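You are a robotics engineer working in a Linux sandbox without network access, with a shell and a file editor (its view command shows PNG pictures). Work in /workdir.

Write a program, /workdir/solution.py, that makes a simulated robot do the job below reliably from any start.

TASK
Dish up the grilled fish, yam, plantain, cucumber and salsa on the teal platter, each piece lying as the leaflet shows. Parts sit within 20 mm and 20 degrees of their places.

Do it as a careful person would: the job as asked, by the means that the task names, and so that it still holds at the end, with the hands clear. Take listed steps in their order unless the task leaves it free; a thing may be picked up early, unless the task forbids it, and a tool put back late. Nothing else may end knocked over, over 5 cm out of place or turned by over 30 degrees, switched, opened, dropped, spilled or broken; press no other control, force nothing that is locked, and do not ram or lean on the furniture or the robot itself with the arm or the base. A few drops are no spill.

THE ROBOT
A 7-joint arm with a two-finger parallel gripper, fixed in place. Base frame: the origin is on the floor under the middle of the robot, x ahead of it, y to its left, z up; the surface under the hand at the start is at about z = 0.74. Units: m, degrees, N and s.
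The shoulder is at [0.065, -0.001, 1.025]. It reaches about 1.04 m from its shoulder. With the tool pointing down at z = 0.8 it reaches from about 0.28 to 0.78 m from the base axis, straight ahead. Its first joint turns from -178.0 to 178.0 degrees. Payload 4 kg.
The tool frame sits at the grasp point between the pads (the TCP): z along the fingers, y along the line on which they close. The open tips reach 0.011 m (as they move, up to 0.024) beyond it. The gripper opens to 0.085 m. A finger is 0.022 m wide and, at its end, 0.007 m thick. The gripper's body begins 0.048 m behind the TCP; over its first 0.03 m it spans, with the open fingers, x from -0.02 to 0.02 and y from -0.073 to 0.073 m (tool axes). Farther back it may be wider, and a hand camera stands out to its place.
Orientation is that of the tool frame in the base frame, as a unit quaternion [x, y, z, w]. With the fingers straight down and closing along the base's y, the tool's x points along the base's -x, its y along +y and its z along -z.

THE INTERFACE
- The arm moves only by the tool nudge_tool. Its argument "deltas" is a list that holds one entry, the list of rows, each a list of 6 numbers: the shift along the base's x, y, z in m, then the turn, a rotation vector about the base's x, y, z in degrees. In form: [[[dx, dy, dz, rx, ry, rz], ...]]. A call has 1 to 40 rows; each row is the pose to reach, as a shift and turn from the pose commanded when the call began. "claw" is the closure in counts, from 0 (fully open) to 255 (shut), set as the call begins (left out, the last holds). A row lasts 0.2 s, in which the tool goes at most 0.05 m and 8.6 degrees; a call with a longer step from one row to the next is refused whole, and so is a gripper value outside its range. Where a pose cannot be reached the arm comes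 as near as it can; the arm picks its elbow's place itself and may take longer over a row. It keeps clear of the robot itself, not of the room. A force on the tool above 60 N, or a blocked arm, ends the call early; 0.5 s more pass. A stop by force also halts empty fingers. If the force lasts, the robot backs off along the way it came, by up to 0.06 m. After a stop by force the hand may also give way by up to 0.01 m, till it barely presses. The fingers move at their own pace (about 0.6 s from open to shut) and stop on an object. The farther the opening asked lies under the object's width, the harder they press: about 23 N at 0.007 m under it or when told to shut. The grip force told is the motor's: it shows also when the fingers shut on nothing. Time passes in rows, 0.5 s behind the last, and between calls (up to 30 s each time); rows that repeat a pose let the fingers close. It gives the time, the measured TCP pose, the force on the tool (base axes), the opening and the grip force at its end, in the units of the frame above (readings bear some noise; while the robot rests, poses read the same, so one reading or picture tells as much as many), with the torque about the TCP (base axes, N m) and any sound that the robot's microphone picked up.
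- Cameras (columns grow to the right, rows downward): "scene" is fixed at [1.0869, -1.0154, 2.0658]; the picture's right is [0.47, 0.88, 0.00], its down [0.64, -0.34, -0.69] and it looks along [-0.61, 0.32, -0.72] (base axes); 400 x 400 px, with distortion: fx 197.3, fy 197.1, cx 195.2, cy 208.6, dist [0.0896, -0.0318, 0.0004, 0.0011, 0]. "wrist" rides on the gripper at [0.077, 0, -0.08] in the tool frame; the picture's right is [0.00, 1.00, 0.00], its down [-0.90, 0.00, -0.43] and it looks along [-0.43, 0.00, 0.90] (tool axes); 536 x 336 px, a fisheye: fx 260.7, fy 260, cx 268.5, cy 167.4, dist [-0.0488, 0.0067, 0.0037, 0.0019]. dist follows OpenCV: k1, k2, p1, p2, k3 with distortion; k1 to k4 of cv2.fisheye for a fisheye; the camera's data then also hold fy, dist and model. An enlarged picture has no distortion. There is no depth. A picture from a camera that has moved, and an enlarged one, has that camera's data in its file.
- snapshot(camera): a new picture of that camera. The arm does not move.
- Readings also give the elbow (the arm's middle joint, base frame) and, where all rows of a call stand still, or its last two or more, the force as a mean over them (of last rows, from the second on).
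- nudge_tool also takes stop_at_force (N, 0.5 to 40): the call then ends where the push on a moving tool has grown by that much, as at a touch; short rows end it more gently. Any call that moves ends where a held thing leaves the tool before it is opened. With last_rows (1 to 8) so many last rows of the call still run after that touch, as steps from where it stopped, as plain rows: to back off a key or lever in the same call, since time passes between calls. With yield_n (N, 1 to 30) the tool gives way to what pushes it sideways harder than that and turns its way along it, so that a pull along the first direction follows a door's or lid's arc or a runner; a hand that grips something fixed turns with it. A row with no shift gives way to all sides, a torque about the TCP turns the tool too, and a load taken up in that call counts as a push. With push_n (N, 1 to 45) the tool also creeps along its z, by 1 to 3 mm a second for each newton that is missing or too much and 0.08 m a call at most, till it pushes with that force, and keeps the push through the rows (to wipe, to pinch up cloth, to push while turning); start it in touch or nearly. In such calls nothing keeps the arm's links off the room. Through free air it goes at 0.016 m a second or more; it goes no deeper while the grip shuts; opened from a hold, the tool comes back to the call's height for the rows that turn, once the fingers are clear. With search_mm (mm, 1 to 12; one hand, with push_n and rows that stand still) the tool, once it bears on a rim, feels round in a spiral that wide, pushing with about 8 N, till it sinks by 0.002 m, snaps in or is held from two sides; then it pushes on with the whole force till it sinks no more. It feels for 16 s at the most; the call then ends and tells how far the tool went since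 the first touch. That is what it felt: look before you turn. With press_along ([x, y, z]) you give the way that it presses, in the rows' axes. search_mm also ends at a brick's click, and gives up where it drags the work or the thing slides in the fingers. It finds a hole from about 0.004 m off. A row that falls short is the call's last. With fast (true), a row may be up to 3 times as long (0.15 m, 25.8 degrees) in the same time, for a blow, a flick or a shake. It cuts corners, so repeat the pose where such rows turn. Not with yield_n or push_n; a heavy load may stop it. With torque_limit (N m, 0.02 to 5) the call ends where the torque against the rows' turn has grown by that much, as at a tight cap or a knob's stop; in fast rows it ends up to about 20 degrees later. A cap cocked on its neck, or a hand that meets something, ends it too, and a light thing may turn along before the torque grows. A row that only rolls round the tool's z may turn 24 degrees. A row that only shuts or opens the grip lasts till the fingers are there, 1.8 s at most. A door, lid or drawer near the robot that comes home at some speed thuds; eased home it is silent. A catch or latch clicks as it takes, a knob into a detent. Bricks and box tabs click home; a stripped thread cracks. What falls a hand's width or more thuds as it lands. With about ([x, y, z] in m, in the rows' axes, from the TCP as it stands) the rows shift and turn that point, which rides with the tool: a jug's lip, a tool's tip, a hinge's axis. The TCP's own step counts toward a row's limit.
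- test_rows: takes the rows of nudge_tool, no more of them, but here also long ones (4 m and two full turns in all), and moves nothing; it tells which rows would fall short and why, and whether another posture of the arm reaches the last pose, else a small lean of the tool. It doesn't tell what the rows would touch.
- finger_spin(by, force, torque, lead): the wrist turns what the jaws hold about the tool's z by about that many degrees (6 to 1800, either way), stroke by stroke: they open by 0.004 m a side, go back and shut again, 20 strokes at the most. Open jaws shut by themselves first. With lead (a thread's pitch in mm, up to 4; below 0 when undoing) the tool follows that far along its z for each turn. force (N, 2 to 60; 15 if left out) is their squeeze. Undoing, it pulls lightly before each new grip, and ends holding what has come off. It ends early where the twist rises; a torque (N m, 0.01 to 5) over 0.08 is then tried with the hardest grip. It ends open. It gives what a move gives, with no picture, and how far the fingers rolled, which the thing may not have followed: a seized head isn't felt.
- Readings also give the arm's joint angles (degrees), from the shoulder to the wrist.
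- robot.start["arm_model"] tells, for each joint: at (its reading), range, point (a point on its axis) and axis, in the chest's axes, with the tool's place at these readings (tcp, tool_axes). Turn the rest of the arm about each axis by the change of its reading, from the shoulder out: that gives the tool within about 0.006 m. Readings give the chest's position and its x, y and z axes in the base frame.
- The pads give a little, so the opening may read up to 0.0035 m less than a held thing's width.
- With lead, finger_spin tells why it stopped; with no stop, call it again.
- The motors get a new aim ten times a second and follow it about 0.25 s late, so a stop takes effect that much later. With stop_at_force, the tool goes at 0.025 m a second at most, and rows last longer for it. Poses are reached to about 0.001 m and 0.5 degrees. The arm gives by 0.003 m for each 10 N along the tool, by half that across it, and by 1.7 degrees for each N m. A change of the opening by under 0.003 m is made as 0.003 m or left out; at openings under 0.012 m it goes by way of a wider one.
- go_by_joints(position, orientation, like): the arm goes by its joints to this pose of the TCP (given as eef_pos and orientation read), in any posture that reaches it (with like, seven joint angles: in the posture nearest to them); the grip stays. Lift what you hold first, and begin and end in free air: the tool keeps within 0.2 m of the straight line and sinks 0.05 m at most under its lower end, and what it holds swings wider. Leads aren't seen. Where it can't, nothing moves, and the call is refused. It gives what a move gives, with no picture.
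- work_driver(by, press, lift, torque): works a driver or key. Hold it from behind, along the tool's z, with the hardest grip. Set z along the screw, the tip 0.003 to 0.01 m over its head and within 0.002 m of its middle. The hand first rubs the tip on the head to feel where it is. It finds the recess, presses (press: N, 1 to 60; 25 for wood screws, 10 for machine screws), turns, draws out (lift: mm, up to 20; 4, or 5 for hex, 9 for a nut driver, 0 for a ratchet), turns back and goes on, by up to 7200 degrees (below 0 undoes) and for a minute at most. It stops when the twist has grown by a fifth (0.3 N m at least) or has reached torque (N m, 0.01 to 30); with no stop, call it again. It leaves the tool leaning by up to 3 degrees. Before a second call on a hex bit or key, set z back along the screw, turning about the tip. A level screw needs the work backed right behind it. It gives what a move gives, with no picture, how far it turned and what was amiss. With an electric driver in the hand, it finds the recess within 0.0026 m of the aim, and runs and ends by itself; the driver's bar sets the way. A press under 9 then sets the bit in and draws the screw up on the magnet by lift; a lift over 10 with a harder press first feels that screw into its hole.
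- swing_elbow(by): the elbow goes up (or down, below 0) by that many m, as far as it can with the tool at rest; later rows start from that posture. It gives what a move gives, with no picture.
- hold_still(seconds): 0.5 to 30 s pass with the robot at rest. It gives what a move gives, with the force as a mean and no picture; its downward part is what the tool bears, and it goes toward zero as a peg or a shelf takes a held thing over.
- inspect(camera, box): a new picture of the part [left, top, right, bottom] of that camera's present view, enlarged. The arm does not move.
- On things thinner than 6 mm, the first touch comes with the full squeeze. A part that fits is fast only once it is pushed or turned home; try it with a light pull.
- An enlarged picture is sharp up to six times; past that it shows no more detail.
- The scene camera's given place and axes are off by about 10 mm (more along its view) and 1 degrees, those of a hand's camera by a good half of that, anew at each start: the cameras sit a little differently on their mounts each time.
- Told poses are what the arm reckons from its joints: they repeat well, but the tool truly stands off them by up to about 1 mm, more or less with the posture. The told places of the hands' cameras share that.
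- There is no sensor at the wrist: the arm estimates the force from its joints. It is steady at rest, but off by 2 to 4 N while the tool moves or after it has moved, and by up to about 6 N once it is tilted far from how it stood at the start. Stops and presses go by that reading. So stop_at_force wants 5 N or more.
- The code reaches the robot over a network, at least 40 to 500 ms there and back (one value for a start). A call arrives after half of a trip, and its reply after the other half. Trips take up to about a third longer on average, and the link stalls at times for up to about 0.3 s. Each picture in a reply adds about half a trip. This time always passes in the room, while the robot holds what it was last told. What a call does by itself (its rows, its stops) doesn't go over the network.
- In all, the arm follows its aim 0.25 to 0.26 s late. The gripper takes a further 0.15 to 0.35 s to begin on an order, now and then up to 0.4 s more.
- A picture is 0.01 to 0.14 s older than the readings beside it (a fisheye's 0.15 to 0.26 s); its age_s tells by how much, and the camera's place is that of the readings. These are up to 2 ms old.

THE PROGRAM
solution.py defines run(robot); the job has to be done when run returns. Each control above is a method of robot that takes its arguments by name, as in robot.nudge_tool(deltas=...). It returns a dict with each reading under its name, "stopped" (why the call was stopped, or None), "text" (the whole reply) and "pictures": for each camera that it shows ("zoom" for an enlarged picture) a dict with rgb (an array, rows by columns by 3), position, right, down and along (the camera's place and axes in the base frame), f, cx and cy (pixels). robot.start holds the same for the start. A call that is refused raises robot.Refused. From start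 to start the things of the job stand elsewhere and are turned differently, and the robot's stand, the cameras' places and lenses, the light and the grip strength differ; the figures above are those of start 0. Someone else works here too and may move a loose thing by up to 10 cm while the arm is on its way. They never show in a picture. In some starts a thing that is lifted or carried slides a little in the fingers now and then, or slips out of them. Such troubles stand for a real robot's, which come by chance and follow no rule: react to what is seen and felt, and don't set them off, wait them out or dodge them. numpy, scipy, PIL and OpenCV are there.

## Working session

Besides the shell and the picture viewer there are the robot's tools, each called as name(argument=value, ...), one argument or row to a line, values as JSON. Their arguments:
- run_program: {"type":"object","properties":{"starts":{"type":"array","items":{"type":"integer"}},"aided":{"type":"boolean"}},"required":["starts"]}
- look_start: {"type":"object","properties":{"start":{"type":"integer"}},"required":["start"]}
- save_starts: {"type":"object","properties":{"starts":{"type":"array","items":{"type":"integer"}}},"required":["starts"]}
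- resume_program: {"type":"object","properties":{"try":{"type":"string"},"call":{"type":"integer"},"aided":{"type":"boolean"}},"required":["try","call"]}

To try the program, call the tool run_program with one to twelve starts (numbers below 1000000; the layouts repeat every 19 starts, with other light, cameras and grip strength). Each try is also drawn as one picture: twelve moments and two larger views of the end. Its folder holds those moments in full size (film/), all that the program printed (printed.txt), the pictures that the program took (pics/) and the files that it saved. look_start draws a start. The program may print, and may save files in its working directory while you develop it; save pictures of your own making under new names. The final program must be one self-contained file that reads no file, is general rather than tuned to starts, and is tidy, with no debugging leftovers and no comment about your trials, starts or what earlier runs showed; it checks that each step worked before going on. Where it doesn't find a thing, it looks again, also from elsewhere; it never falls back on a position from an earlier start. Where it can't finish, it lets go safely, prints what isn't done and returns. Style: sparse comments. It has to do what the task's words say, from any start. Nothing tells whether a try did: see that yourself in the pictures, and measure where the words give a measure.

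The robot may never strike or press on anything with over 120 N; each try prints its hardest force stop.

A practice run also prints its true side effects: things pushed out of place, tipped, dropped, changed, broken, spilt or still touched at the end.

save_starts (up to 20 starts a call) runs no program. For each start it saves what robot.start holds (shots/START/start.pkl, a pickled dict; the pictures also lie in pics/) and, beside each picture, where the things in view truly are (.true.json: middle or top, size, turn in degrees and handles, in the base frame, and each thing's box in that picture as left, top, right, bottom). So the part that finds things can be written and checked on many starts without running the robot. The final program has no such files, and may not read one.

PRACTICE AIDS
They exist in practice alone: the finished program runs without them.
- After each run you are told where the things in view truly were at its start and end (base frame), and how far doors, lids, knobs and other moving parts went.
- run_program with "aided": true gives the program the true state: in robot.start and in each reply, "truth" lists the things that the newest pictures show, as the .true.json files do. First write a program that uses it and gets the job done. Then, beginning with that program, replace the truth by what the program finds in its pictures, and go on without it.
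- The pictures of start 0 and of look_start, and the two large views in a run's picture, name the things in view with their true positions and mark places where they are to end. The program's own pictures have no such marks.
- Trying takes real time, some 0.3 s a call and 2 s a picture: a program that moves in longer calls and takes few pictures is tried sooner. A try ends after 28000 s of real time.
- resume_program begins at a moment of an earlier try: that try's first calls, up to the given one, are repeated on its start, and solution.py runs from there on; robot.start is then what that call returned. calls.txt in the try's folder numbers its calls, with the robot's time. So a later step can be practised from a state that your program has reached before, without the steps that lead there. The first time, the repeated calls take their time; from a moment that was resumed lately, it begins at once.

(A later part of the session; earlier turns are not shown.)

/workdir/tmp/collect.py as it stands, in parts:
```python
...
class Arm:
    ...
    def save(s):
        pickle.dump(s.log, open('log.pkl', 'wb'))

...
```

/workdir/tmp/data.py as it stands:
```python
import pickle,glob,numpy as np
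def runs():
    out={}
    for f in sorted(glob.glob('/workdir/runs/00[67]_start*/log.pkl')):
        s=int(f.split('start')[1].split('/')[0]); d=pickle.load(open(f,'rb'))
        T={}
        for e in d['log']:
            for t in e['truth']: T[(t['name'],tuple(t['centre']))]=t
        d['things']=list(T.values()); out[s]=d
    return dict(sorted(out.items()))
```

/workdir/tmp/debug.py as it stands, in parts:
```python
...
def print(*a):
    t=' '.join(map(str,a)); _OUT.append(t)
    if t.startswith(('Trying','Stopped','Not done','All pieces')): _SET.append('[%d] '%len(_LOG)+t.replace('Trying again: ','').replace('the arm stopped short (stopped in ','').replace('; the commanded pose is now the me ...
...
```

```bash
cd /workdir; cat src/f_job.py tmp/debug.py
```

```text
# ---------------------------------------------------------------- the job

SIDES = ((0, 0), (0, 48), (90, 0), (-90, 0), (0, 24))  # turns and leans for looking at a place


class Cook:
    def __init__(self, robot):
        self.robot = robot
        self.arm = Arm(robot)
        self.table = Table()
        self.hold = None
        self.taken = None
        self.lost = Counter()

    # Getting about and looking

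    def travel(self, goal, opening=None, step=0.04):
        """Go to the goal; with a piece in the hand, stop above it."""
        way = route(self.arm.pose, goal, self.table.obstacles(), max(self.arm.opening, opening or 0), self.hold)
        if way is None:
            raise Setback("no clear way")
        self.arm.move(way if self.hold else way + [goal], 0.03 if self.hold else step, opening)

    def view(self):
        return View(self.robot.snapshot(camera="wrist")["pictures"]["wrist"], self.arm.reading, self.table.mount)

    def view_from(self, hand):
        if not self.hold:
            self.straighten()
        self.travel(hand, None if self.hold else OPEN)
        return self.view()

    def straighten(self):
        """Bring the elbow back on top; if the arm has wound itself up, do that high over the table."""
        if self.arm.elbow_askew:
            self.arm.raise_elbow()
        if self.arm.wound_up:
            high = self.high_pose(azimuth(self.arm.at))
            with suppress(Setback):
                self.travel(high)
            self.arm.unwind(high)

    def high_pose(self, angle):
        return np.r_[polar(0.51, angle), self.table.z + 0.4, angle, 31]

    def view_of(self, point, distance, heading=None, lean=24):
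        heading = azimuth(point) if heading is None else heading
        hand = vantage((*point[:2], self.table.z + 0.02), distance, heading, lean, self.table.obstacles())
        if hand is None:
            raise Setback("no place to look from")
        return self.view_from(hand)

    def look(self, point, distance, heading=None, lean=24):
        """Look at a place and bring the table up to date; gives the pieces seen."""
        view = self.view_of(point, distance, heading, lean)
        if self.follow_dishes(view):
            view = self.view_of(point, distance, heading, lean)
        return self.table.update(view)

    def follow_dishes(self, view):
        """Find again each dish that this view misses; tells whether there was one."""
        missed = [kind for kind in self.table.dishes if self.table.shifted(kind, view)]
        for kind in missed:
            self.find_again(kind)
        return bool(missed)

    def find_again(self, kind):
        """Locate a dish anew; gives the pieces seen with it."""
        old = self.table.dishes[kind]
        for distance, turn, lean in ((0.4, 0, 24), (0.45, 50, 12), (0.45, -50, 12), (0.5, 0, 42)):
            view = self.view_of(old, distance, azimuth(old) + turn, lean)
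            if self.table.locate(kind, [view]):
                self.table.carry_along(kind, old)
                return [] if self.hold else self.table.update(view)
        if kind == "platter":
            raise Setback("the platter isn't in sight")
        del self.table.dishes[kind]
        return []

    def overlook(self, angle):
        return self.view_from(self.high_pose(angle))

    def survey(self):
        table = self.table
        self.arm.move([np.r_[self.arm.at[:2], table.z + 0.4, self.arm.pose[3:]]])
        first, views = azimuth(self.arm.at), []
        for turn in (0, -35, 35, -70, 70, -105, 105, -17, 17, -52, 52):
            with suppress(Setback):
                views.append(self.overlook(np.clip(first + turn, -150, 150)))
                if table.locate("platter", views):
                    break
        else:
            raise Setback("the platter isn't in sight")
        middle = azimuth(table.dishes["platter"])
        for turn in sorted((-36, 0, 40), key=lambda turn: abs(middle + turn - self.arm.heading)):
            with suppress(Setback):
                views.append(self.overlook(middle + turn))
        self.take_in(views)
        marks = [piece.pose[:2] for piece in table.pieces if 0.35 < radius_of(piece.pose) < 0.7]
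        if marks:
            crowd = max(marks, key=lambda mark: np.exp(-np.sum((marks - mark) ** 2, 1) / 0.02).sum())
            for turn, lean in ((-100, 0), (0, 18), (100, 0)):
                with suppress(Setback):
                    views.append(self.view_of(crowd, 0.24, azimuth(crowd) + turn, lean))
                    table.update(views[-1])
                    table.calibrate()
            self.take_in(views)
        self.clear_doubts()
        self.find_again("platter")

    def take_in(self, views):
        """Build the table afresh from these views."""
        table = self.table
        for view in views:
            view.aim(table.mount)
        for kind in DISHES:
            table.locate(kind, views)
        leaflet, score = find_leaflet(views, table.z, azimuth(table.dishes["platter"]))
        table.leaflet = leaflet if score > 0.45 else None
        table.pieces = []
        for view in views:
            table.update(view)
        table.calibrate()

    def clear_doubts(self):
        """Keep a piece off the dishes only if a close look shows it again."""
        for _ in range(6):
            for piece in self.table.doubtful()[:1]:
                with suppress(Setback):
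                    self.look(piece.pose, 0.25)
                if piece in self.table.doubtful():
                    self.table.pieces.remove(piece)

    def search(self):
        """Look around, from near to far, till no piece is missing; faint ones count after the nearer looks."""
        table, site = self.table, self.arm.at
        middle = azimuth(table.dishes["platter"])
        nearer = [(site, 0.3, 0, 24), *((dish, 0.33, 0, 24) for dish in table.dishes.values()),
                  *((site, 0.25, *side) for side in SIDES)]
        places = [polar(radius, middle + turn) for turn in (25, 50, 75, 0, -25, -50) for radius in (0.4, 0.75)]
        farther = [(place, 0.33, 0, 24) for place in places]
        farther += [(place, 0.33, *side) for side in SIDES[:3] for place in [*table.dishes.values(), *places[::3]]]
        for count, (place, distance, turn, lean) in enumerate(nearer + farther):
            if not table.missing() and (count >= len(nearer) or all(piece.merit >= 0 for piece in table.pieces)):
                return
            if count == len(nearer) + len(places):
                table.upset.update(table.missing())
            with suppress(Setback):
                self.look(place, distance, azimuth(place) + turn, lean)
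            self.clear_doubts()
        self.lost = table.missing()

    def gauge(self, piece):
        """Find, by looking from several sides, how high a piece lies."""
        table = self.table
        piece.gauged, piece.sightings = True, []
        for turn, lean in SIDES:
            with suppress(Setback):
                view = self.view_of(piece.pose, 0.22, azimuth(piece.pose) + turn, lean)
                table.recognise(view, table.detect(view, [piece], CREDIT), [piece])
            if table.triangulate(piece):
                return
        if piece.sightings:
            piece.lift = max(piece.lift, 0.006 * piece.faint)
        else:
            table.pieces.remove(piece)

    def review(self):
        """See the platter and each piece once more."""
        seen = self.find_again("platter")
        for piece in list(self.table.pieces):
            if piece in self.table.pieces and piece not in seen:
                with suppress(Setback):
                    seen += self.look(piece.pose, 0.25)

    # Handling one piece

    def take(self, transfer):
        piece, hold, stance = transfer.piece, transfer.hold, transfer.take
        piece.misses.append(stance.hand)
        piece.gauged = piece.upright
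        shape, wide = FOOD[piece.kind], claw_for(stance.opening)
        self.straighten()
        self.travel(stance.hand + 0.04 * UP, stance.opening)
        claw = claw_for(hold.width - shape.squeeze - piece.slack)
        if shape.tender:
            claw = self.arm.rehearse(wide, claw)
        if not (piece.lift or piece.upright) and self.table.moved(piece, self.view()):
            raise Setback(f"the {piece.kind} has moved")
        if not self.arm.lower(stance.hand, 0.002):
            raise Setback(f"something lies under the fingers at the {piece.kind}")
        if not self.arm.grip(claw, 1 if shape.tender else 3):
            piece.slack += 0.001 * shape.tender
            self.arm.stroke(wide)
            if piece.faint:
                self.table.pieces.remove(piece)
            raise Setback(f"the fingers missed the {piece.kind}")
        self.hold = replace(hold.laid(), width=self.arm.opening + 0.001)
        self.taken = piece
        self.table.pieces.remove(piece)

    def stance_to_leave(self, target):
        points = near(self.table.obstacles(), target, 0.09)
        stance = leaving(self.hold, target, self.table.base(target), points, self.arm.heading)
        if stance.hand is None:
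            raise Setback(f"no room to put the {self.hold.kind} down")
        return stance

    def leave(self, where):
        """Carry the piece to the pose that where() gives, and put it down there."""
        for _ in range(3):
            self.travel(self.stance_to_leave(where()).hand)
            if not self.table.shifted("platter", self.view(), 0.1):
                break
            self.find_again("platter")
        stance = self.stance_to_leave(where())
        self.travel(stance.hand)
        if not self.arm.gripping:
            raise Setback(f"the {self.hold.kind} slipped out")
        if not self.arm.lower(stance.hand - 0.001 * UP, 0.008 + self.taken.lift):
            raise Setback(f"something lies under the {self.hold.kind}")
        self.let_go(stance.opening)

    def let_go(self, opening):
        pose, _ = self.hold.under(self.arm.pose)
        self.arm.stroke(claw_for(opening))
        self.table.pieces.append(Piece(self.hold.kind, pose))
        self.hold = None
        self.arm.move([self.arm.pose + 0.045 * UP], 0.025)

    def push(self, piece):
        """Push a piece that can't be taken clear of what it lies on or against."""
        self.look(piece.pose, 0.22)
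        if piece not in self.table.pieces:
            raise Setback(f"the {piece.kind} isn't where it was")
        hands = plan_push(self.table, piece)
        piece.misses = piece.misses[-1:]
        if hands is None:
            raise Setback(f"no way to push the {piece.kind}")
        self.straighten()
        self.travel(hands[0] + 0.04 * UP, 0.002)
        if not self.arm.lower(hands[0], 0.004):
            raise Setback(f"something lies under the fingers at the {piece.kind}")
        self.arm.send(np.linspace(*hands, 12), stop_at_force=8)
        self.table.pieces.remove(piece)
        self.table.upset.add(piece.food)
        self.arm.move([self.arm.pose + 0.045 * UP], 0.025)
        self.look(piece.pose, 0.25)

    def look_below(self, hand, distance):
        self.look(hand, distance, hand[3], np.clip(hand[4], 12, 30))

    def recover(self):
        """After a setback: put down what is held, lift the hand and see how things lie."""
        if self.hold and self.arm.gripping:
            with suppress(Setback):
                self.leave(lambda: self.taken.pose)
        if self.hold and self.arm.gripping:
            self.arm.lower(np.r_[self.arm.at[:2], self.table.z + self.hold.depth, self.arm.pose[3:]], 0.002)
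            self.let_go(self.hold.width + 0.008)
        self.hold = None
        self.arm.move([self.arm.pose + max(self.table.z + 0.09 - self.arm.at[2], 0) * UP], 0.025)
        self.look_below(self.arm.pose, 0.3)

    # The recipe

    def off_by(self, piece, place):
        """How far a piece is from a place, as a share of what is allowed."""
        slot, period = self.table.slot(place), FOOD[piece.kind].period
        turn = abs(wrap(piece.pose[2] - slot[2], period)) if period else 0
        return max(np.linalg.norm(piece.pose[:2] - slot[:2]) / 0.02, turn / 20)

    def lying_at(self, kind, place, share):
        return [piece for piece in self.table.pieces
                if piece.kind == kind and piece.gauged and not piece.lift and self.off_by(piece, place) < share]

    def spare(self, kind):
        placed = [piece for other, place in RECIPE if other == kind for piece in self.lying_at(kind, place, 0.8)]
        return [piece for piece in self.table.pieces if piece.food == kind and piece not in placed]

    def choice(self, kind, place):
        """The pieces from which to fill a place: first those that lie badly, then those near it."""
        spare = self.spare(kind)
        astray = [piece for piece in spare if piece.lift or piece.upright]
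        close = [piece for piece in spare if self.off_by(piece, place) < 3]
        return astray or self.lying_at(kind, place, 0.8) or close or spare

    def target(self, place, piece):
        """The place, shifted a little if a neighbour is too close; None if it is taken up."""
        slot = self.table.slot(place)
        points = near(self.table.obstacles(without=piece), slot, 0.1)
        for shift in sorted(patch(-0.006, 0.006, -0.006, 0.006, 0.002), key=np.linalg.norm):
            if room_at(piece.kind, slot + [*shift, 0], points) > 0.003:
                return slot + [*shift, 0]
        return None

    def next_transfer(self, kind, place, pieces):
        """The best step toward having one of these pieces at the place, and whether it gets it there."""
        table, slot = self.table, self.table.slot(place)
        for piece in pieces:
            if piece.upright:
                return plan_parking(table, piece, None), False
        targets = {piece: target for piece in pieces if (target := self.target(place, piece)) is not None}
        if not targets:
            blocker = min(table.pieces, key=lambda other: (other in pieces) + room_at(
                kind, slot, to_world(other.pose, FOOD[other.kind].outline)))
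            return plan_parking(table, blocker, None), False
        best = Transfer(pieces[0], slot, np.inf)
        for piece, target in targets.items():
            best = min(best, plan_transfer(table, piece, target, best.cost), key=lambda plan: plan.cost)
        if best.cost < 10:
            return best, True
        detours = [plan_parking(table, piece, slot, best.cost) for piece in ([best.piece] if best.hold else pieces)]
        chosen = min([best, *detours], key=lambda plan: plan.cost)
        return chosen, chosen is best

    def advance(self, kind, place):
        """Move one piece toward filling the place."""
        if not self.choice(kind, place):
            return
        transfer, _ = self.next_transfer(kind, place, self.choice(kind, place))
        piece = transfer.piece
        if piece.faint:
            self.table.tried.append(piece.pose[:2])
        if transfer.hold is None or piece.stuck:
            return self.push(piece)
        seen = self.look(piece.pose, 0.19, transfer.take.hand[3], np.clip(transfer.hold.lean, 0, 30))
        if piece not in (self.table.pieces if piece.merit < 0 else seen):
            raise Setback(f"the {piece.kind} isn't where it was")
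        pieces = self.choice(kind, place)
        if self.lying_at(kind, place, 0.35) or not pieces:
            return
        transfer, final = self.next_transfer(kind, place, [piece] if piece in pieces else pieces)
        if transfer.piece is not piece:
            return
        if transfer.hold is None:
            return self.push(piece)
        self.take(transfer)
        offset = to_local(self.table.dishes["platter"], transfer.target[:2])
        self.leave(lambda: self.table.slot((*offset, place[2])) if final else transfer.target)
        self.look_below(self.arm.pose, 0.22)

    def fill(self, kind, place):
        for attempt in range(9):
            try:
                if self.table.missing() - self.lost:
                    self.search()
                for piece in [piece for piece in self.table.pieces if not piece.gauged]:
                    self.gauge(piece)
                if self.lying_at(kind, place, 0.4 if attempt < 4 else 0.6):
                    return
                self.advance(kind, place)
            except (Setback, self.robot.Refused) as setback:
                print("Trying again:", setback)
                self.table.upset.add(self.hold.kind if self.hold else kind)
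                with suppress(Setback):
                    self.recover()

    def undone(self):
        return [(kind, place) for kind, place in RECIPE if not self.lying_at(kind, place, 0.6)]

    def dish_up(self):
        for _ in range(3):
            turns = Counter()
            while steps := [step for step in self.undone() if turns[step] < 2]:
                turns[steps[0]] += 1
                self.fill(*steps[0])
            self.review()
            if not self.undone():
                return
            self.lost.clear()

    def withdraw(self):
        if self.hold:
            self.recover()
        self.travel(self.high_pose(azimuth(self.arm.at)), OPEN)


def run(robot):
    cook = Cook(robot)
    try:
        cook.survey()
        cook.dish_up()
    except (Setback, robot.Refused) as trouble:
        print("Stopped:", trouble)
    with suppress(Setback, robot.Refused):
        cook.withdraw()
    missing = Counter(kind for kind, _ in (cook.undone() if "platter" in cook.table.dishes else RECIPE))
    if missing:
        print("Not done:", ", ".join(f"{count} x {kind}" for kind, count in missing.items()), "not in place")
    else:
        print("All pieces lie on the platter as the leaflet shows.")


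# ---- debug harness
import time as _time
np.set_printoptions(precision=4, suppress=True, linewidth=200)
_KIND={'grilled fish':'fish','salsa pot':'salsa','cucumber slice':'cucumber','plantain slice':'plantain','yam slice':'yam','teal platter':'platter','white tray':'white tray','red tray':'red tray'}
import builtins as _b
_OUT=[]; _SET=[]
def print(*a):
    t=' '.join(map(str,a)); _OUT.append(t)
    if t.startswith(('Trying','Stopped','Not done','All pieces')): _SET.append('[%d] '%len(_LOG)+t.replace('Trying again: ','').replace('the arm stopped short (stopped in ','').replace('; the commanded pose is now the measured one)','').replace('the ','')[:70])
_LOG=[]; _S={'truth':[]}
def _wrap(cls,name,after=None,before=None):
    f=getattr(cls,name)
    def g(self,*a,**k):
        b=before(self,*a,**k) if before else None
        r=f(self,*a,**k)
        if after: after(self,r,b,*a,**k)
        return r
    setattr(cls,name,g)
def _view(self):
    if len(_LOG)>_MAXV: raise RuntimeError('too long')
    r=self.robot.snapshot(camera='wrist'); _S['truth']=r.get('truth') or []
    v=View(r['pictures']['wrist'],self.arm.reading,self.table.mount); v.n=len(_LOG)
    _LOG.append(dict(pic=r['pictures']['wrist'],p=self.arm.at,q=self.arm.reading['orientation'],w=self.arm.opening,truth=r.get('truth'),mount=self.table.mount,hold=self.hold and self.hold.under(self.arm.pose)+(self.hold.kind,),dishes=dict(self.table.dishes),leaflet=self.table.leaflet,z=self.table.z,tag='',pieces=[(p.kind,p.pose,p.lift) for p in self.table.pieces],upset=set(self.table.upset),j=self.arm.reading['joint angles']))
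    v.truth=_S['truth']; return v
Cook.view=_view
def _err(kind,pose,truth):
    T=[t for t in truth if _KIND.get(t['name'])==kind.removesuffix(ON_EDGE)]
    if not T: return '?'
    t=min(T,key=lambda t:np.linalg.norm(pose[:2]-t['centre'][:2])); per=SHAPES[kind].period
    return '%.0f'%(np.linalg.norm(pose[:2]-t['centre'][:2])*1e3)+('/%.0f'%wrap(pose[2]-t['yaw'],360 if kind=='platter' else per) if per else '')
_wrap(Table,'update',lambda s,r,b,v:print(' view',v.n,'n=%d'%len(s.pieces),' '.join(p.kind[0]+_err(p.kind,p.pose,v.truth)+('E' if p.kind not in NEEDED else '')+('L%d'%(p.lift*1e3) if p.lift else '')+('m%.2f'%p.merit if p.faint else '') for p in r),*(['GONE']+[p.kind+str(p.pose) for p in b if p not in s.pieces] if any(p not in s.pieces for p in b) else [])),lambda s,v:list(s.pieces))
_wrap(Table,'calibrate',lambda s,r,b:print(' cal',s.mount*1e3,'%.4f'%s.z))
_wrap(Table,'locate',lambda s,r,b,k,vs:print(' locate',k,r,s.dishes.get(k),r and _err(k,s.dishes[k],sum((v.truth for v in vs),[]))))
def _shift(s,r,b,k,v,*a):
    _,e,sh=fit_outline(v,k,s.dishes[k],s.z,(0.002,))
    if r or (sh>.2 and e<.3): print(' dish',k,v.n,'%.2f %.2f'%(e,sh),r)
_wrap(Table,'shifted',_shift)
_wrap(Cook,'take',lambda s,r,b,t:print(' held w%.4f F%.1f'%(s.arm.opening,s.arm.reading['gripper_force'])),lambda s,t:print('TAKE t=%.0f'%s.arm.reading['time'],t.piece.kind,t.piece.pose,'cost %.1f'%t.cost,'hold',t.hold.pose,t.hold.lean,'%.1f'%t.hold.cost,'hand',t.take.hand,'open %.4f'%t.take.opening))
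_wrap(Arm,'lower',lambda s,r,b,g,a:print(' lower',r,(s.at-g[:3])*1e3,bool(s.reading['stopped'])))
def _send(s,r,b,p,**k):
    if not r and not k.get('stop_at_force'): print(' SHORT',s.pose,p[-1],s.reading['joint angles'],s.reading['stopped'])
_wrap(Arm,'send',_send)
def _dropinfo(s,r,b,o): pass
_wrap(Cook,'let_go',None,lambda s,o:print(' letgo F%.1f w%.4f'%(s.arm.reading['gripper_force'],s.arm.opening),s.arm.pose))
_wrap(Cook,'search',None,lambda s:(print('SEARCH',dict(s.table.missing())),_SET.append('[%d] search'%len(_LOG))))
_NOM=[(k,(p[0],{'fish':np.sign(p[1])*.0335,'plantain':-.094,'yam':.092}.get(k,p[1]),p[2])) for k,p in RECIPE]
def _score(truth):
    P=[t for t in truth if t['name']=='teal platter']
    if not P: return 'no truth'
    pl=np.r_[P[0]['centre'][:2],P[0]['yaw']]; out=[]
    for k,p in _NOM:
        T=[t for t in truth if _KIND.get(t['name'])==k]
        if not T: out.append(k[0]+'?'); continue
        t=min(T,key=lambda t:np.linalg.norm(to_local(pl,t['centre'][:2])-p[:2])); per=FOOD[k].period
        out.append(k[0]+'%.0f'%(1e3*np.linalg.norm(to_local(pl,t['centre'][:2])-p[:2]))+('/%.0f'%wrap(t['yaw']-pl[2]-p[2],per) if per else '')+('T%d'%t['tilt'] if t.get('tilt',0)>3 else ''))
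    return ' '.join(out)
_run=run
def run(robot):
    import pickle,traceback
    C=[]; init=Cook.__init__
    def i(self,r): init(self,r); C.append(self)
    Cook.__init__=i; t0=_time.process_time()
    try: _run(robot)
    except Exception: _b.print(traceback.format_exc()[-(40 if len(_LOG)>_MAXV else 700):])
    Cook.__init__=init
    pickle.dump(dict(log=_LOG),open('log.pkl','wb')); open('dbg.txt','w').write('\n'.join(_OUT)+'\n')
    _b.print('; '.join(_SET)[:900]); _b.print('cpu %.0f'%(_time.process_time()-t0),'takes',sum(o.startswith('TAKE') for o in _OUT),'TRUE',_score(sum((e['truth'] or [] for e in _LOG[::-1][:2]),[])))
_wrap(Arm,'stroke',lambda s,r,b,c:print('  stroke',c,'%.1f %+.1f F%.1f dt%.1f'%(85*(1-c/255),r*1e3-85*(1-c/255),s.reading['gripper_force'],s.reading['time']-b)),lambda s,c:s.reading['time'])

_wrap(Arm,'raise_elbow',lambda s,r,b:print(' elbow',b,s.reading['joint angles'][:3]),lambda s:s.reading['joint angles'][:3])
def _moved(s,r,b,p,v):
    pose,e,sh=fit_outline(v,p.kind,p.pose,s.foot(p),(0.003,0.001)); _LOG[v.n]['piece']=(p.kind,p.pose,s.base(p.pose))
    print(' hover',v.n,p.kind,r,'e%.2f sh%.2f d%.1f'%(e,sh,1e3*np.linalg.norm(pose[:2]-p.pose[:2])),'err',_err(p.kind,p.pose,v.truth),_err(p.kind,pose,v.truth))
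_wrap(Table,'moved',_moved)

_wrap(Cook,'push',None,lambda s,p:(print('PUSH',p.kind,p.pose),_SET.append('[%d] push'%len(_LOG))))
def _tri(s,r,b,p):
    T=[t for t in _S['truth'] if _KIND.get(t['name'])==p.food]; t=min(T,key=lambda t:p.distance(np.array(t['centre']))) if T else None
    print(' tri',p.kind,r,len(p.sightings),'lift %.1f'%(p.lift*1e3),_err(p.kind,p.pose,_S['truth']),t and 'true lift %.1f T%d'%((t['centre'][2]-s.base(p.pose)-FOOD[p.food].height/2)*1e3,t.get('tilt',0)))
_wrap(Table,'triangulate',_tri)
_wrap(Arm,'unwind',lambda s,r,b,h:(print(' UNWIND',b,s.reading['joint angles'],s.reading['stopped']),_SET.append('[%d] unwind'%len(_LOG))),lambda s,h:(s.reading['joint angles'],s.pose))
_MAXV=170
```

```bash
cd /workdir; head -45 runs/051_start57/dbg.txt | cut -c1-260; ls runs/051_start57 runs/051_start57/pics | head -40; cat tmp/vw.py tmp/replay.py tmp/lib.py
```

```text
 elbow [-11.0, 17.5, -48.3] [-0.8, 14.6, -32.0]
 locate platter True [  0.4344   0.369  313.3501] 5/-1
 locate platter True [  0.4361   0.3665 313.2462] 7/-1
 locate white tray False None False
 locate red tray True [  0.6776   0.1565 134.6115] 5/-0
 view 0 n=6 c8 s8 f7/-0 f7/-0 y3 y4
 view 1 n=7 c6 c7 s6 f5/-0 f5/-0
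 view 2 n=10 c14 c13 p3/2 p3/3 y2 f13/-0 y3 f13/-1 y2
 view 3 n=11 p7/1 p7/-1 p8/-1 y11 y10 y9
 cal [ 0.5773 -2.1059 10.5537  0.9     1.8136  1.1151] 0.7401
 view 4 n=11 p7/1 p6/3 p6/3 y6 y6 y4
 cal [-3.5211 -6.0339  8.1219  2.0309  2.4405  8.3376] 0.7402
 view 5 n=11 p2/-1 p2/-1 p2/1 y2 y1
 cal [-2.3093 -6.4919  8.6694  4.3326  4.541   8.6237] 0.7403
 view 6 n=11 p1/0 p0/1 p1/-1 y2 y0
 cal [-1.7821 -5.5576  6.4787  3.0029  4.7068  7.9649] 0.7429
 locate platter True [  0.4363   0.3726 313.8576] 1/-0
 locate white tray False None False
 locate red tray True [  0.6794   0.1606 135.    ] 1/0
 view 0 n=8 c2 s1 f0/0 f1/0 p1/2 p1/0 y1 y2
 view 1 n=9 c1 c1 s1 f1/-0 f2/0
 view 2 n=10 c1 c2 f1/0 p1/4 p1/1 y1 f1/0 y1 y1
 view 3 n=11 p0/1 p0/-1 p1/-1 y1 y1 y0
 view 4 n=11 p1/1 p1/3 p1/3 y2 y1 y1
 view 5 n=11 p1/-1 p2/1 p0/1 y1 y1
 view 6 n=11 p1/0 p0/1 p0/-1 y1 y1
 cal [-1.773  -5.5821  6.6816  3.1785  4.8897  7.9428] 0.7431
 elbow [48.2, 56.2, -59.5] [65.0, 44.5, -16.2]
 locate platter True [  0.436    0.3721 314.0999] 1/0
 view 7 n=11 c3 c3 s1 p1/0 y2 p1/-1 f2/0 p0/1 f3/0 y1 y1
SEARCH {'plantain': 2, 'yam': 1}
 view 8 n=11 s3 p1/0 p1/-1 y1
 view 9 n=11 s2 p1/0 p1/-1 y2 p0/1 f2/0 y1 f3/0 y1
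 view 10 n=11 c1 c1 s1 f0/-0 f1/-0
 view 11 n=11 
 view 12 n=11 
 view 13 n=11 
 UNWIND ([91.2, 5.9, 50.6, 92.4, 171.3, -53.0, -171.9], array([ 0.4106,  0.3713,  1.1432, 46.8337, 31.0762])) [44.9, 5.4, -1.5, 91.1, -0.1, 52.8, 0.2] None
 view 14 n=11 
 view 15 n=11 p1/2
 view 16 n=11 p1/0 p1/5
 view 17 n=11 p0/1 p0/1 y2 y1 p1/0 y1
 view 18 n=11 p0/1 p1/2 p1/0 y1
 view 19 n=11 y2 y1
 view 20 n=11 
runs/051_start57:
calls.txt
dbg.txt
film
film.png
log.pkl
pics
printed.txt
solution.py

runs/051_start57/pics:
000_scene.json
000_scene.png
000_wrist.json
000_wrist.png
005_wrist.json
005_wrist.png
007_wrist.json
007_wrist.png
010_wrist.json
010_wrist.png
012_wrist.json
012_wrist.png
015_wrist.json
015_wrist.png
018_wrist.json
018_wrist.png
021_wrist.json
021_wrist.png
026_wrist.json
026_wrist.png
029_wrist.json
029_wrist.png
031_wrist.json
031_wrist.png
034_wrist.json
034_wrist.png
036_wrist.json
036_wrist.png
039_wrist.json
# python vw.py RUN i j k ... : montage of logged views
import sys,pickle,numpy as np,cv2
from PIL import Image
L=pickle.load(open('/workdir/runs/%s/log.pkl'%sys.argv[1],'rb'))['log']; T=[]
for i in map(int,sys.argv[2:]):
    im=np.ascontiguousarray(L[i]['pic']['rgb'][...,:3]).copy(); cv2.putText(im,str(i),(4,24),0,.8,(255,0,255),2); T.append(im)
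n=2 if len(T)<=4 else 3
while len(T)%n: T.append(T[0]*0)
Image.fromarray(np.vstack([np.hstack(T[i:i+n]) for i in range(0,len(T),n)])).save('/workdir/tmp/l.png')
# python replay.py RUN i j : run Table.update on logged views i..j, from the logged state at i
from lib import *
import pickle,sys,time
L=pickle.load(open('/workdir/runs/%s/log.pkl'%sys.argv[1],'rb'))['log']; i,j=map(int,sys.argv[2:4]); e=L[i]
t=Table(e['z'],e['mount'],e['dishes'],e['leaflet'],[Piece(k,p,l) for k,p,l in e['pieces']],e['upset'])
def err(p,truth):
    T=[x for x in truth if KIND.get(x['name'])==p.food]
    return '%.0f'%min(p.distance(np.array(x['centre']))*1e3 for x in T) if T else '?'
for n in range(i,j+1):
    e=L[n]; t0=time.time(); b=list(t.pieces); r=t.update(mkview(e,t.mount))
    print(n,'%.1fs'%(time.time()-t0),len(t.pieces),' '.join(p.kind[0]+err(p,e['truth'])+'E'*(p.kind!=p.food)+('L%d'%(p.lift*1e3) if p.lift else '')+('m%.2f'%p.merit if p.faint else '') for p in r),'GONE',[p.kind for p in b if p not in t.pieces])
import glob,sys,types
src=''.join(open(f).read() for f in sorted(glob.glob('/workdir/src/[a-z]_*.py')))
open('/workdir/tmp/sol.py','w').write(src)
sys.path.insert(0,'/workdir/tmp')
from sol import *
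from data import *
np.set_printoptions(precision=3,suppress=True,linewidth=220)
KIND={'grilled fish':'fish','salsa pot':'salsa','cucumber slice':'cucumber','plantain slice':'plantain','yam slice':'yam','teal platter':'platter','white tray':'white tray','red tray':'red tray'}
def mkview(e,cal): return View(e['pic'],dict(eef_pos=e['p'],orientation=e['q'],gripper_width=e['w']),cal)
```

```bash
cd /workdir/tmp; python vw.py 051_start57 0 1 2 3 4 5 6 7 8
```

```text
(no output)
```

View /workdir/tmp/l.png

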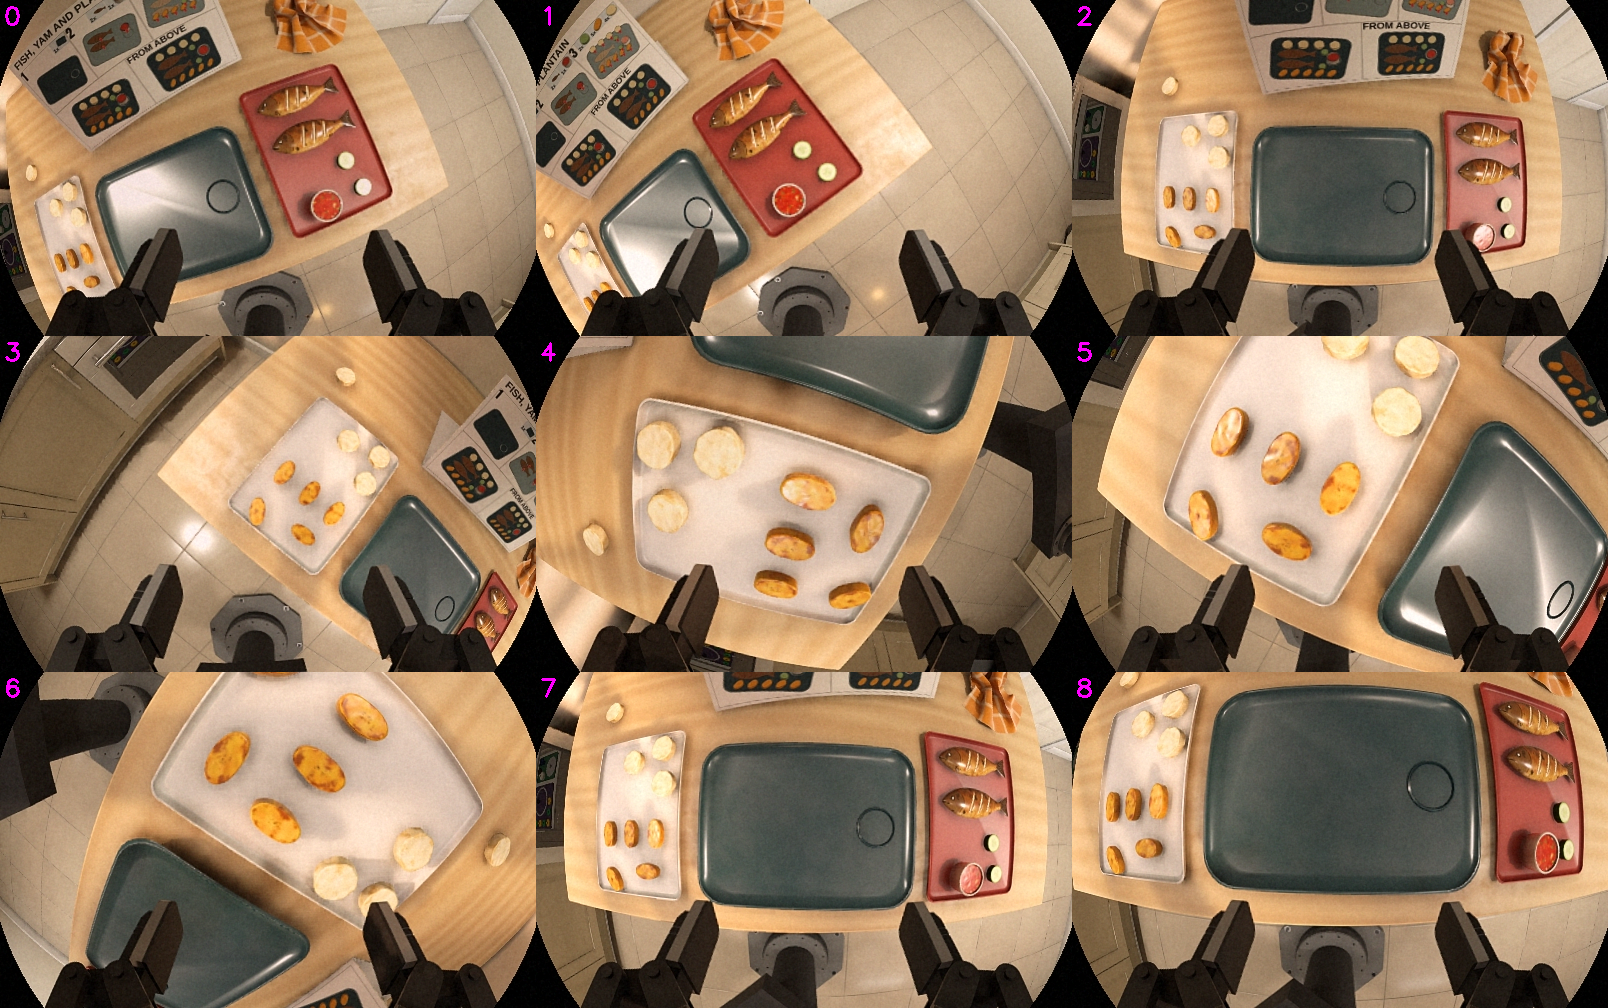

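```bash
cd /workdir/tmp; python - <<'E'
import pickle,numpy as np
L=pickle.load(open('/workdir/runs/051_start57/log.pkl','rb'))['log']
for i in (2,4):
  for t in L[i]['truth']: print(t['name'],np.round(t['centre'],3),t.get('yaw'),t.get('tilt'),t.get('size'))
  print()
from PIL import Image
a=Image.fromarray(L[4]['pic']['rgb'][...,:3]).crop((80,40,280,220)).resize((800,720),Image.LANCZOS)
b=Image.fromarray(L[2]['pic']['rgb'][...,:3]).crop((170,0,390,100)).resize((880,400),Image.LANCZOS)
c=Image.new('RGB',(1680,720)); c.paste(a,(0,0)); c.paste(b,(800,0)); c.save('l.png')
E
ls ../shots | tr '\n' ' '; cat data.py
```

```text
teal platter [0.437 0.373 0.749] -46.0 0 [0.36, 0.27, 0.018]
grilled fish [0.754 0.236 0.755] -45.0 0 [0.175, 0.057, 0.023]
grilled fish [0.697 0.179 0.755] -45.0 0 [0.175, 0.057, 0.023]
yam slice [0.287 0.7   0.753] 42.0 0 [0.047, 0.047, 0.018]
yam slice [0.351 0.663 0.753] -137.0 0 [0.047, 0.047, 0.018]
yam slice [0.315 0.865 0.749] -11.0 0 [0.047, 0.047, 0.018]
yam slice [0.309 0.609 0.753] 47.0 0 [0.047, 0.047, 0.018]
plantain slice [0.148 0.642 0.752] 45.0 0 [0.052, 0.029, 0.017]
plantain slice [0.192 0.598 0.752] 45.0 0 [0.052, 0.029, 0.017]
plantain slice [0.236 0.554 0.752] 45.0 0 [0.052, 0.029, 0.017]
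plantain slice [0.091 0.573 0.752] -101.0 0 [0.052, 0.029, 0.017]
plantain slice [0.172 0.521 0.752] -45.0 0 [0.052, 0.029, 0.017]
cucumber slice [0.672 0.1   0.752] 140.0 0 [0.034, 0.034, 0.016]
cucumber slice [0.638 0.048 0.752] -45.0 0 [0.034, 0.034, 0.016]
salsa pot [0.576 0.109 0.765] -104.0 0 [0.058, 0.058, 0.042]

teal platter [0.437 0.373 0.749] -46.0 0 [0.36, 0.27, 0.018]
grilled fish [0.754 0.236 0.755] -45.0 0 [0.175, 0.057, 0.023]
grilled fish [0.697 0.179 0.755] -45.0 0 [0.175, 0.057, 0.023]
yam slice [0.287 0.7   0.753] 42.0 0 [0.047, 0.047, 0.018]
yam slice [0.351 0.663 0.753] -137.0 0 [0.047, 0.047, 0.018]
yam slice [0.315 0.865 0.749] -11.0 0 [0.047, 0.047, 0.018]
yam slice [0.309 0.609 0.753] 47.0 0 [0.047, 0.047, 0.018]
plantain slice [0.148 0.642 0.752] 45.0 0 [0.052, 0.029, 0.017]
plantain slice [0.192 0.598 0.752] 45.0 0 [0.052, 0.029, 0.017]
plantain slice [0.236 0.554 0.752] 45.0 0 [0.052, 0.029, 0.017]
plantain slice [0.091 0.573 0.752] -101.0 0 [0.052, 0.029, 0.017]
plantain slice [0.172 0.521 0.752] -45.0 0 [0.052, 0.029, 0.017]
salsa pot [0.576 0.109 0.765] -104.0 0 [0.058, 0.058, 0.042]
white tray [0.218 0.624 0.746] -45.0 0 [0.225, 0.31, 0.013]
fish platter leaflet [0.691 0.586 0.873] -38.0 0 [0.42, 0.193, 0.265]

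0 1 10 11 12 13 14 15 16 17 18 2 3 4 5 6 7 8 9 import pickle,glob,numpy as np
def runs():
    out={}
    for f in sorted(glob.glob('/workdir/runs/00[67]_start*/log.pkl')):
        s=int(f.split('start')[1].split('/')[0]); d=pickle.load(open(f,'rb'))
        T={}
        for e in d['log']:
            for t in e['truth']: T[(t['name'],tuple(t['centre']))]=t
        d['things']=list(T.values()); out[s]=d
    return dict(sorted(out.items()))
```

View /workdir/tmp/l.png

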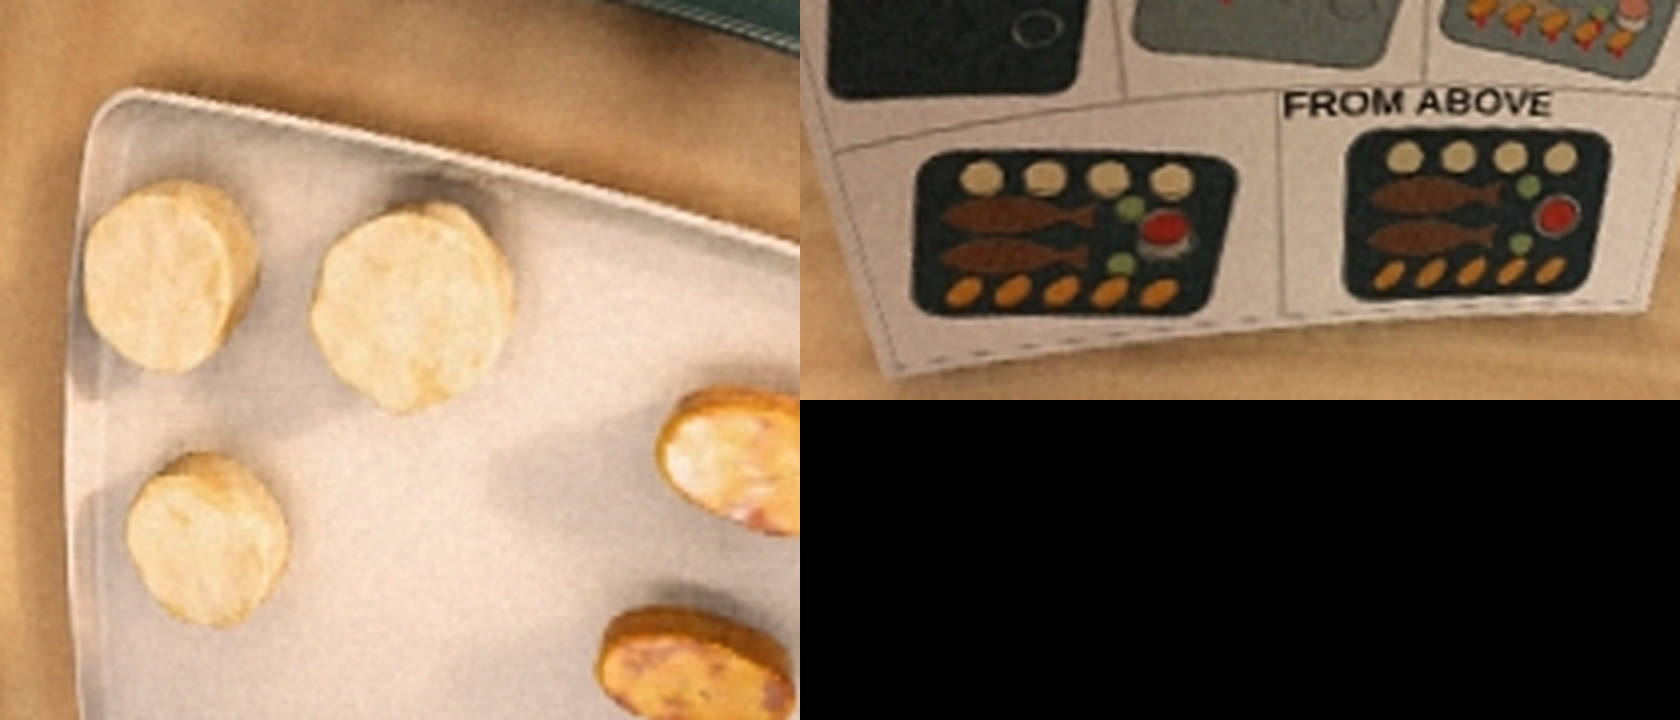

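save_starts(
  starts=[57,200,201,202,203,204,205,206,207,208,209,210,211,212,213,214,215,216,217,218],
)

```text
shots/57: start.pkl, pics/000_scene.true.json, pics/000_wrist.true.json
shots/200: start.pkl, pics/000_scene.true.json, pics/000_wrist.true.json
shots/201: start.pkl, pics/000_scene.true.json, pics/000_wrist.true.json
shots/202: start.pkl, pics/000_scene.true.json, pics/000_wrist.true.json
shots/203: start.pkl, pics/000_scene.true.json, pics/000_wrist.true.json
shots/204: start.pkl, pics/000_scene.true.json, pics/000_wrist.true.json
shots/205: start.pkl, pics/000_scene.true.json, pics/000_wrist.true.json
shots/206: start.pkl, pics/000_scene.true.json, pics/000_wrist.true.json
shots/207: start.pkl, pics/000_scene.true.json, pics/000_wrist.true.json
shots/208: start.pkl, pics/000_scene.true.json, pics/000_wrist.true.json
shots/209: start.pkl, pics/000_scene.true.json, pics/000_wrist.true.json
shots/210: start.pkl, pics/000_scene.true.json, pics/000_wrist.true.json
shots/211: start.pkl, pics/000_scene.true.json, pics/000_wrist.true.json
shots/212: start.pkl, pics/000_scene.true.json, pics/000_wrist.true.json
shots/213: start.pkl, pics/000_scene.true.json, pics/000_wrist.true.json
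shots/214: start.pkl, pics/000_scene.true.json, pics/000_wrist.true.json
shots/215: start.pkl, pics/000_scene.true.json, pics/000_wrist.true.json
shots/216: start.pkl, pics/000_scene.true.json, pics/000_wrist.true.json
shots/217: start.pkl, pics/000_scene.true.json, pics/000_wrist.true.json
shots/218: start.pkl, pics/000_scene.true.json, pics/000_wrist.true.json
```

```bash
cd /workdir/tmp; cat > tint.py <<'E'
from lib import *
import pickle,glob,os
best={}
for f in sorted(glob.glob('/workdir/runs/*/log.pkl')):
    s=int(f.split('start')[1].split('/')[0])
    if os.path.getsize(f)>3e6: best.setdefault(s,[]).append(f)
out={}
for s,fs in sorted(best.items()):
    for f in fs[::-1]:
        L=pickle.load(open(f,'rb'))['log']
        if len(L)>8 and L[2].get('truth') and 'mount' in L[2]: break
    else: continue
    out[s]=[{k:e[k] for k in ('pic','p','q','w','truth')}|{'mount':L[8]['mount']} for e in L[:8]]
    print(s,f)
pickle.dump(out,open('surveys.pkl','wb'))
E
python tint.py | wc -l
```

```text
30
```

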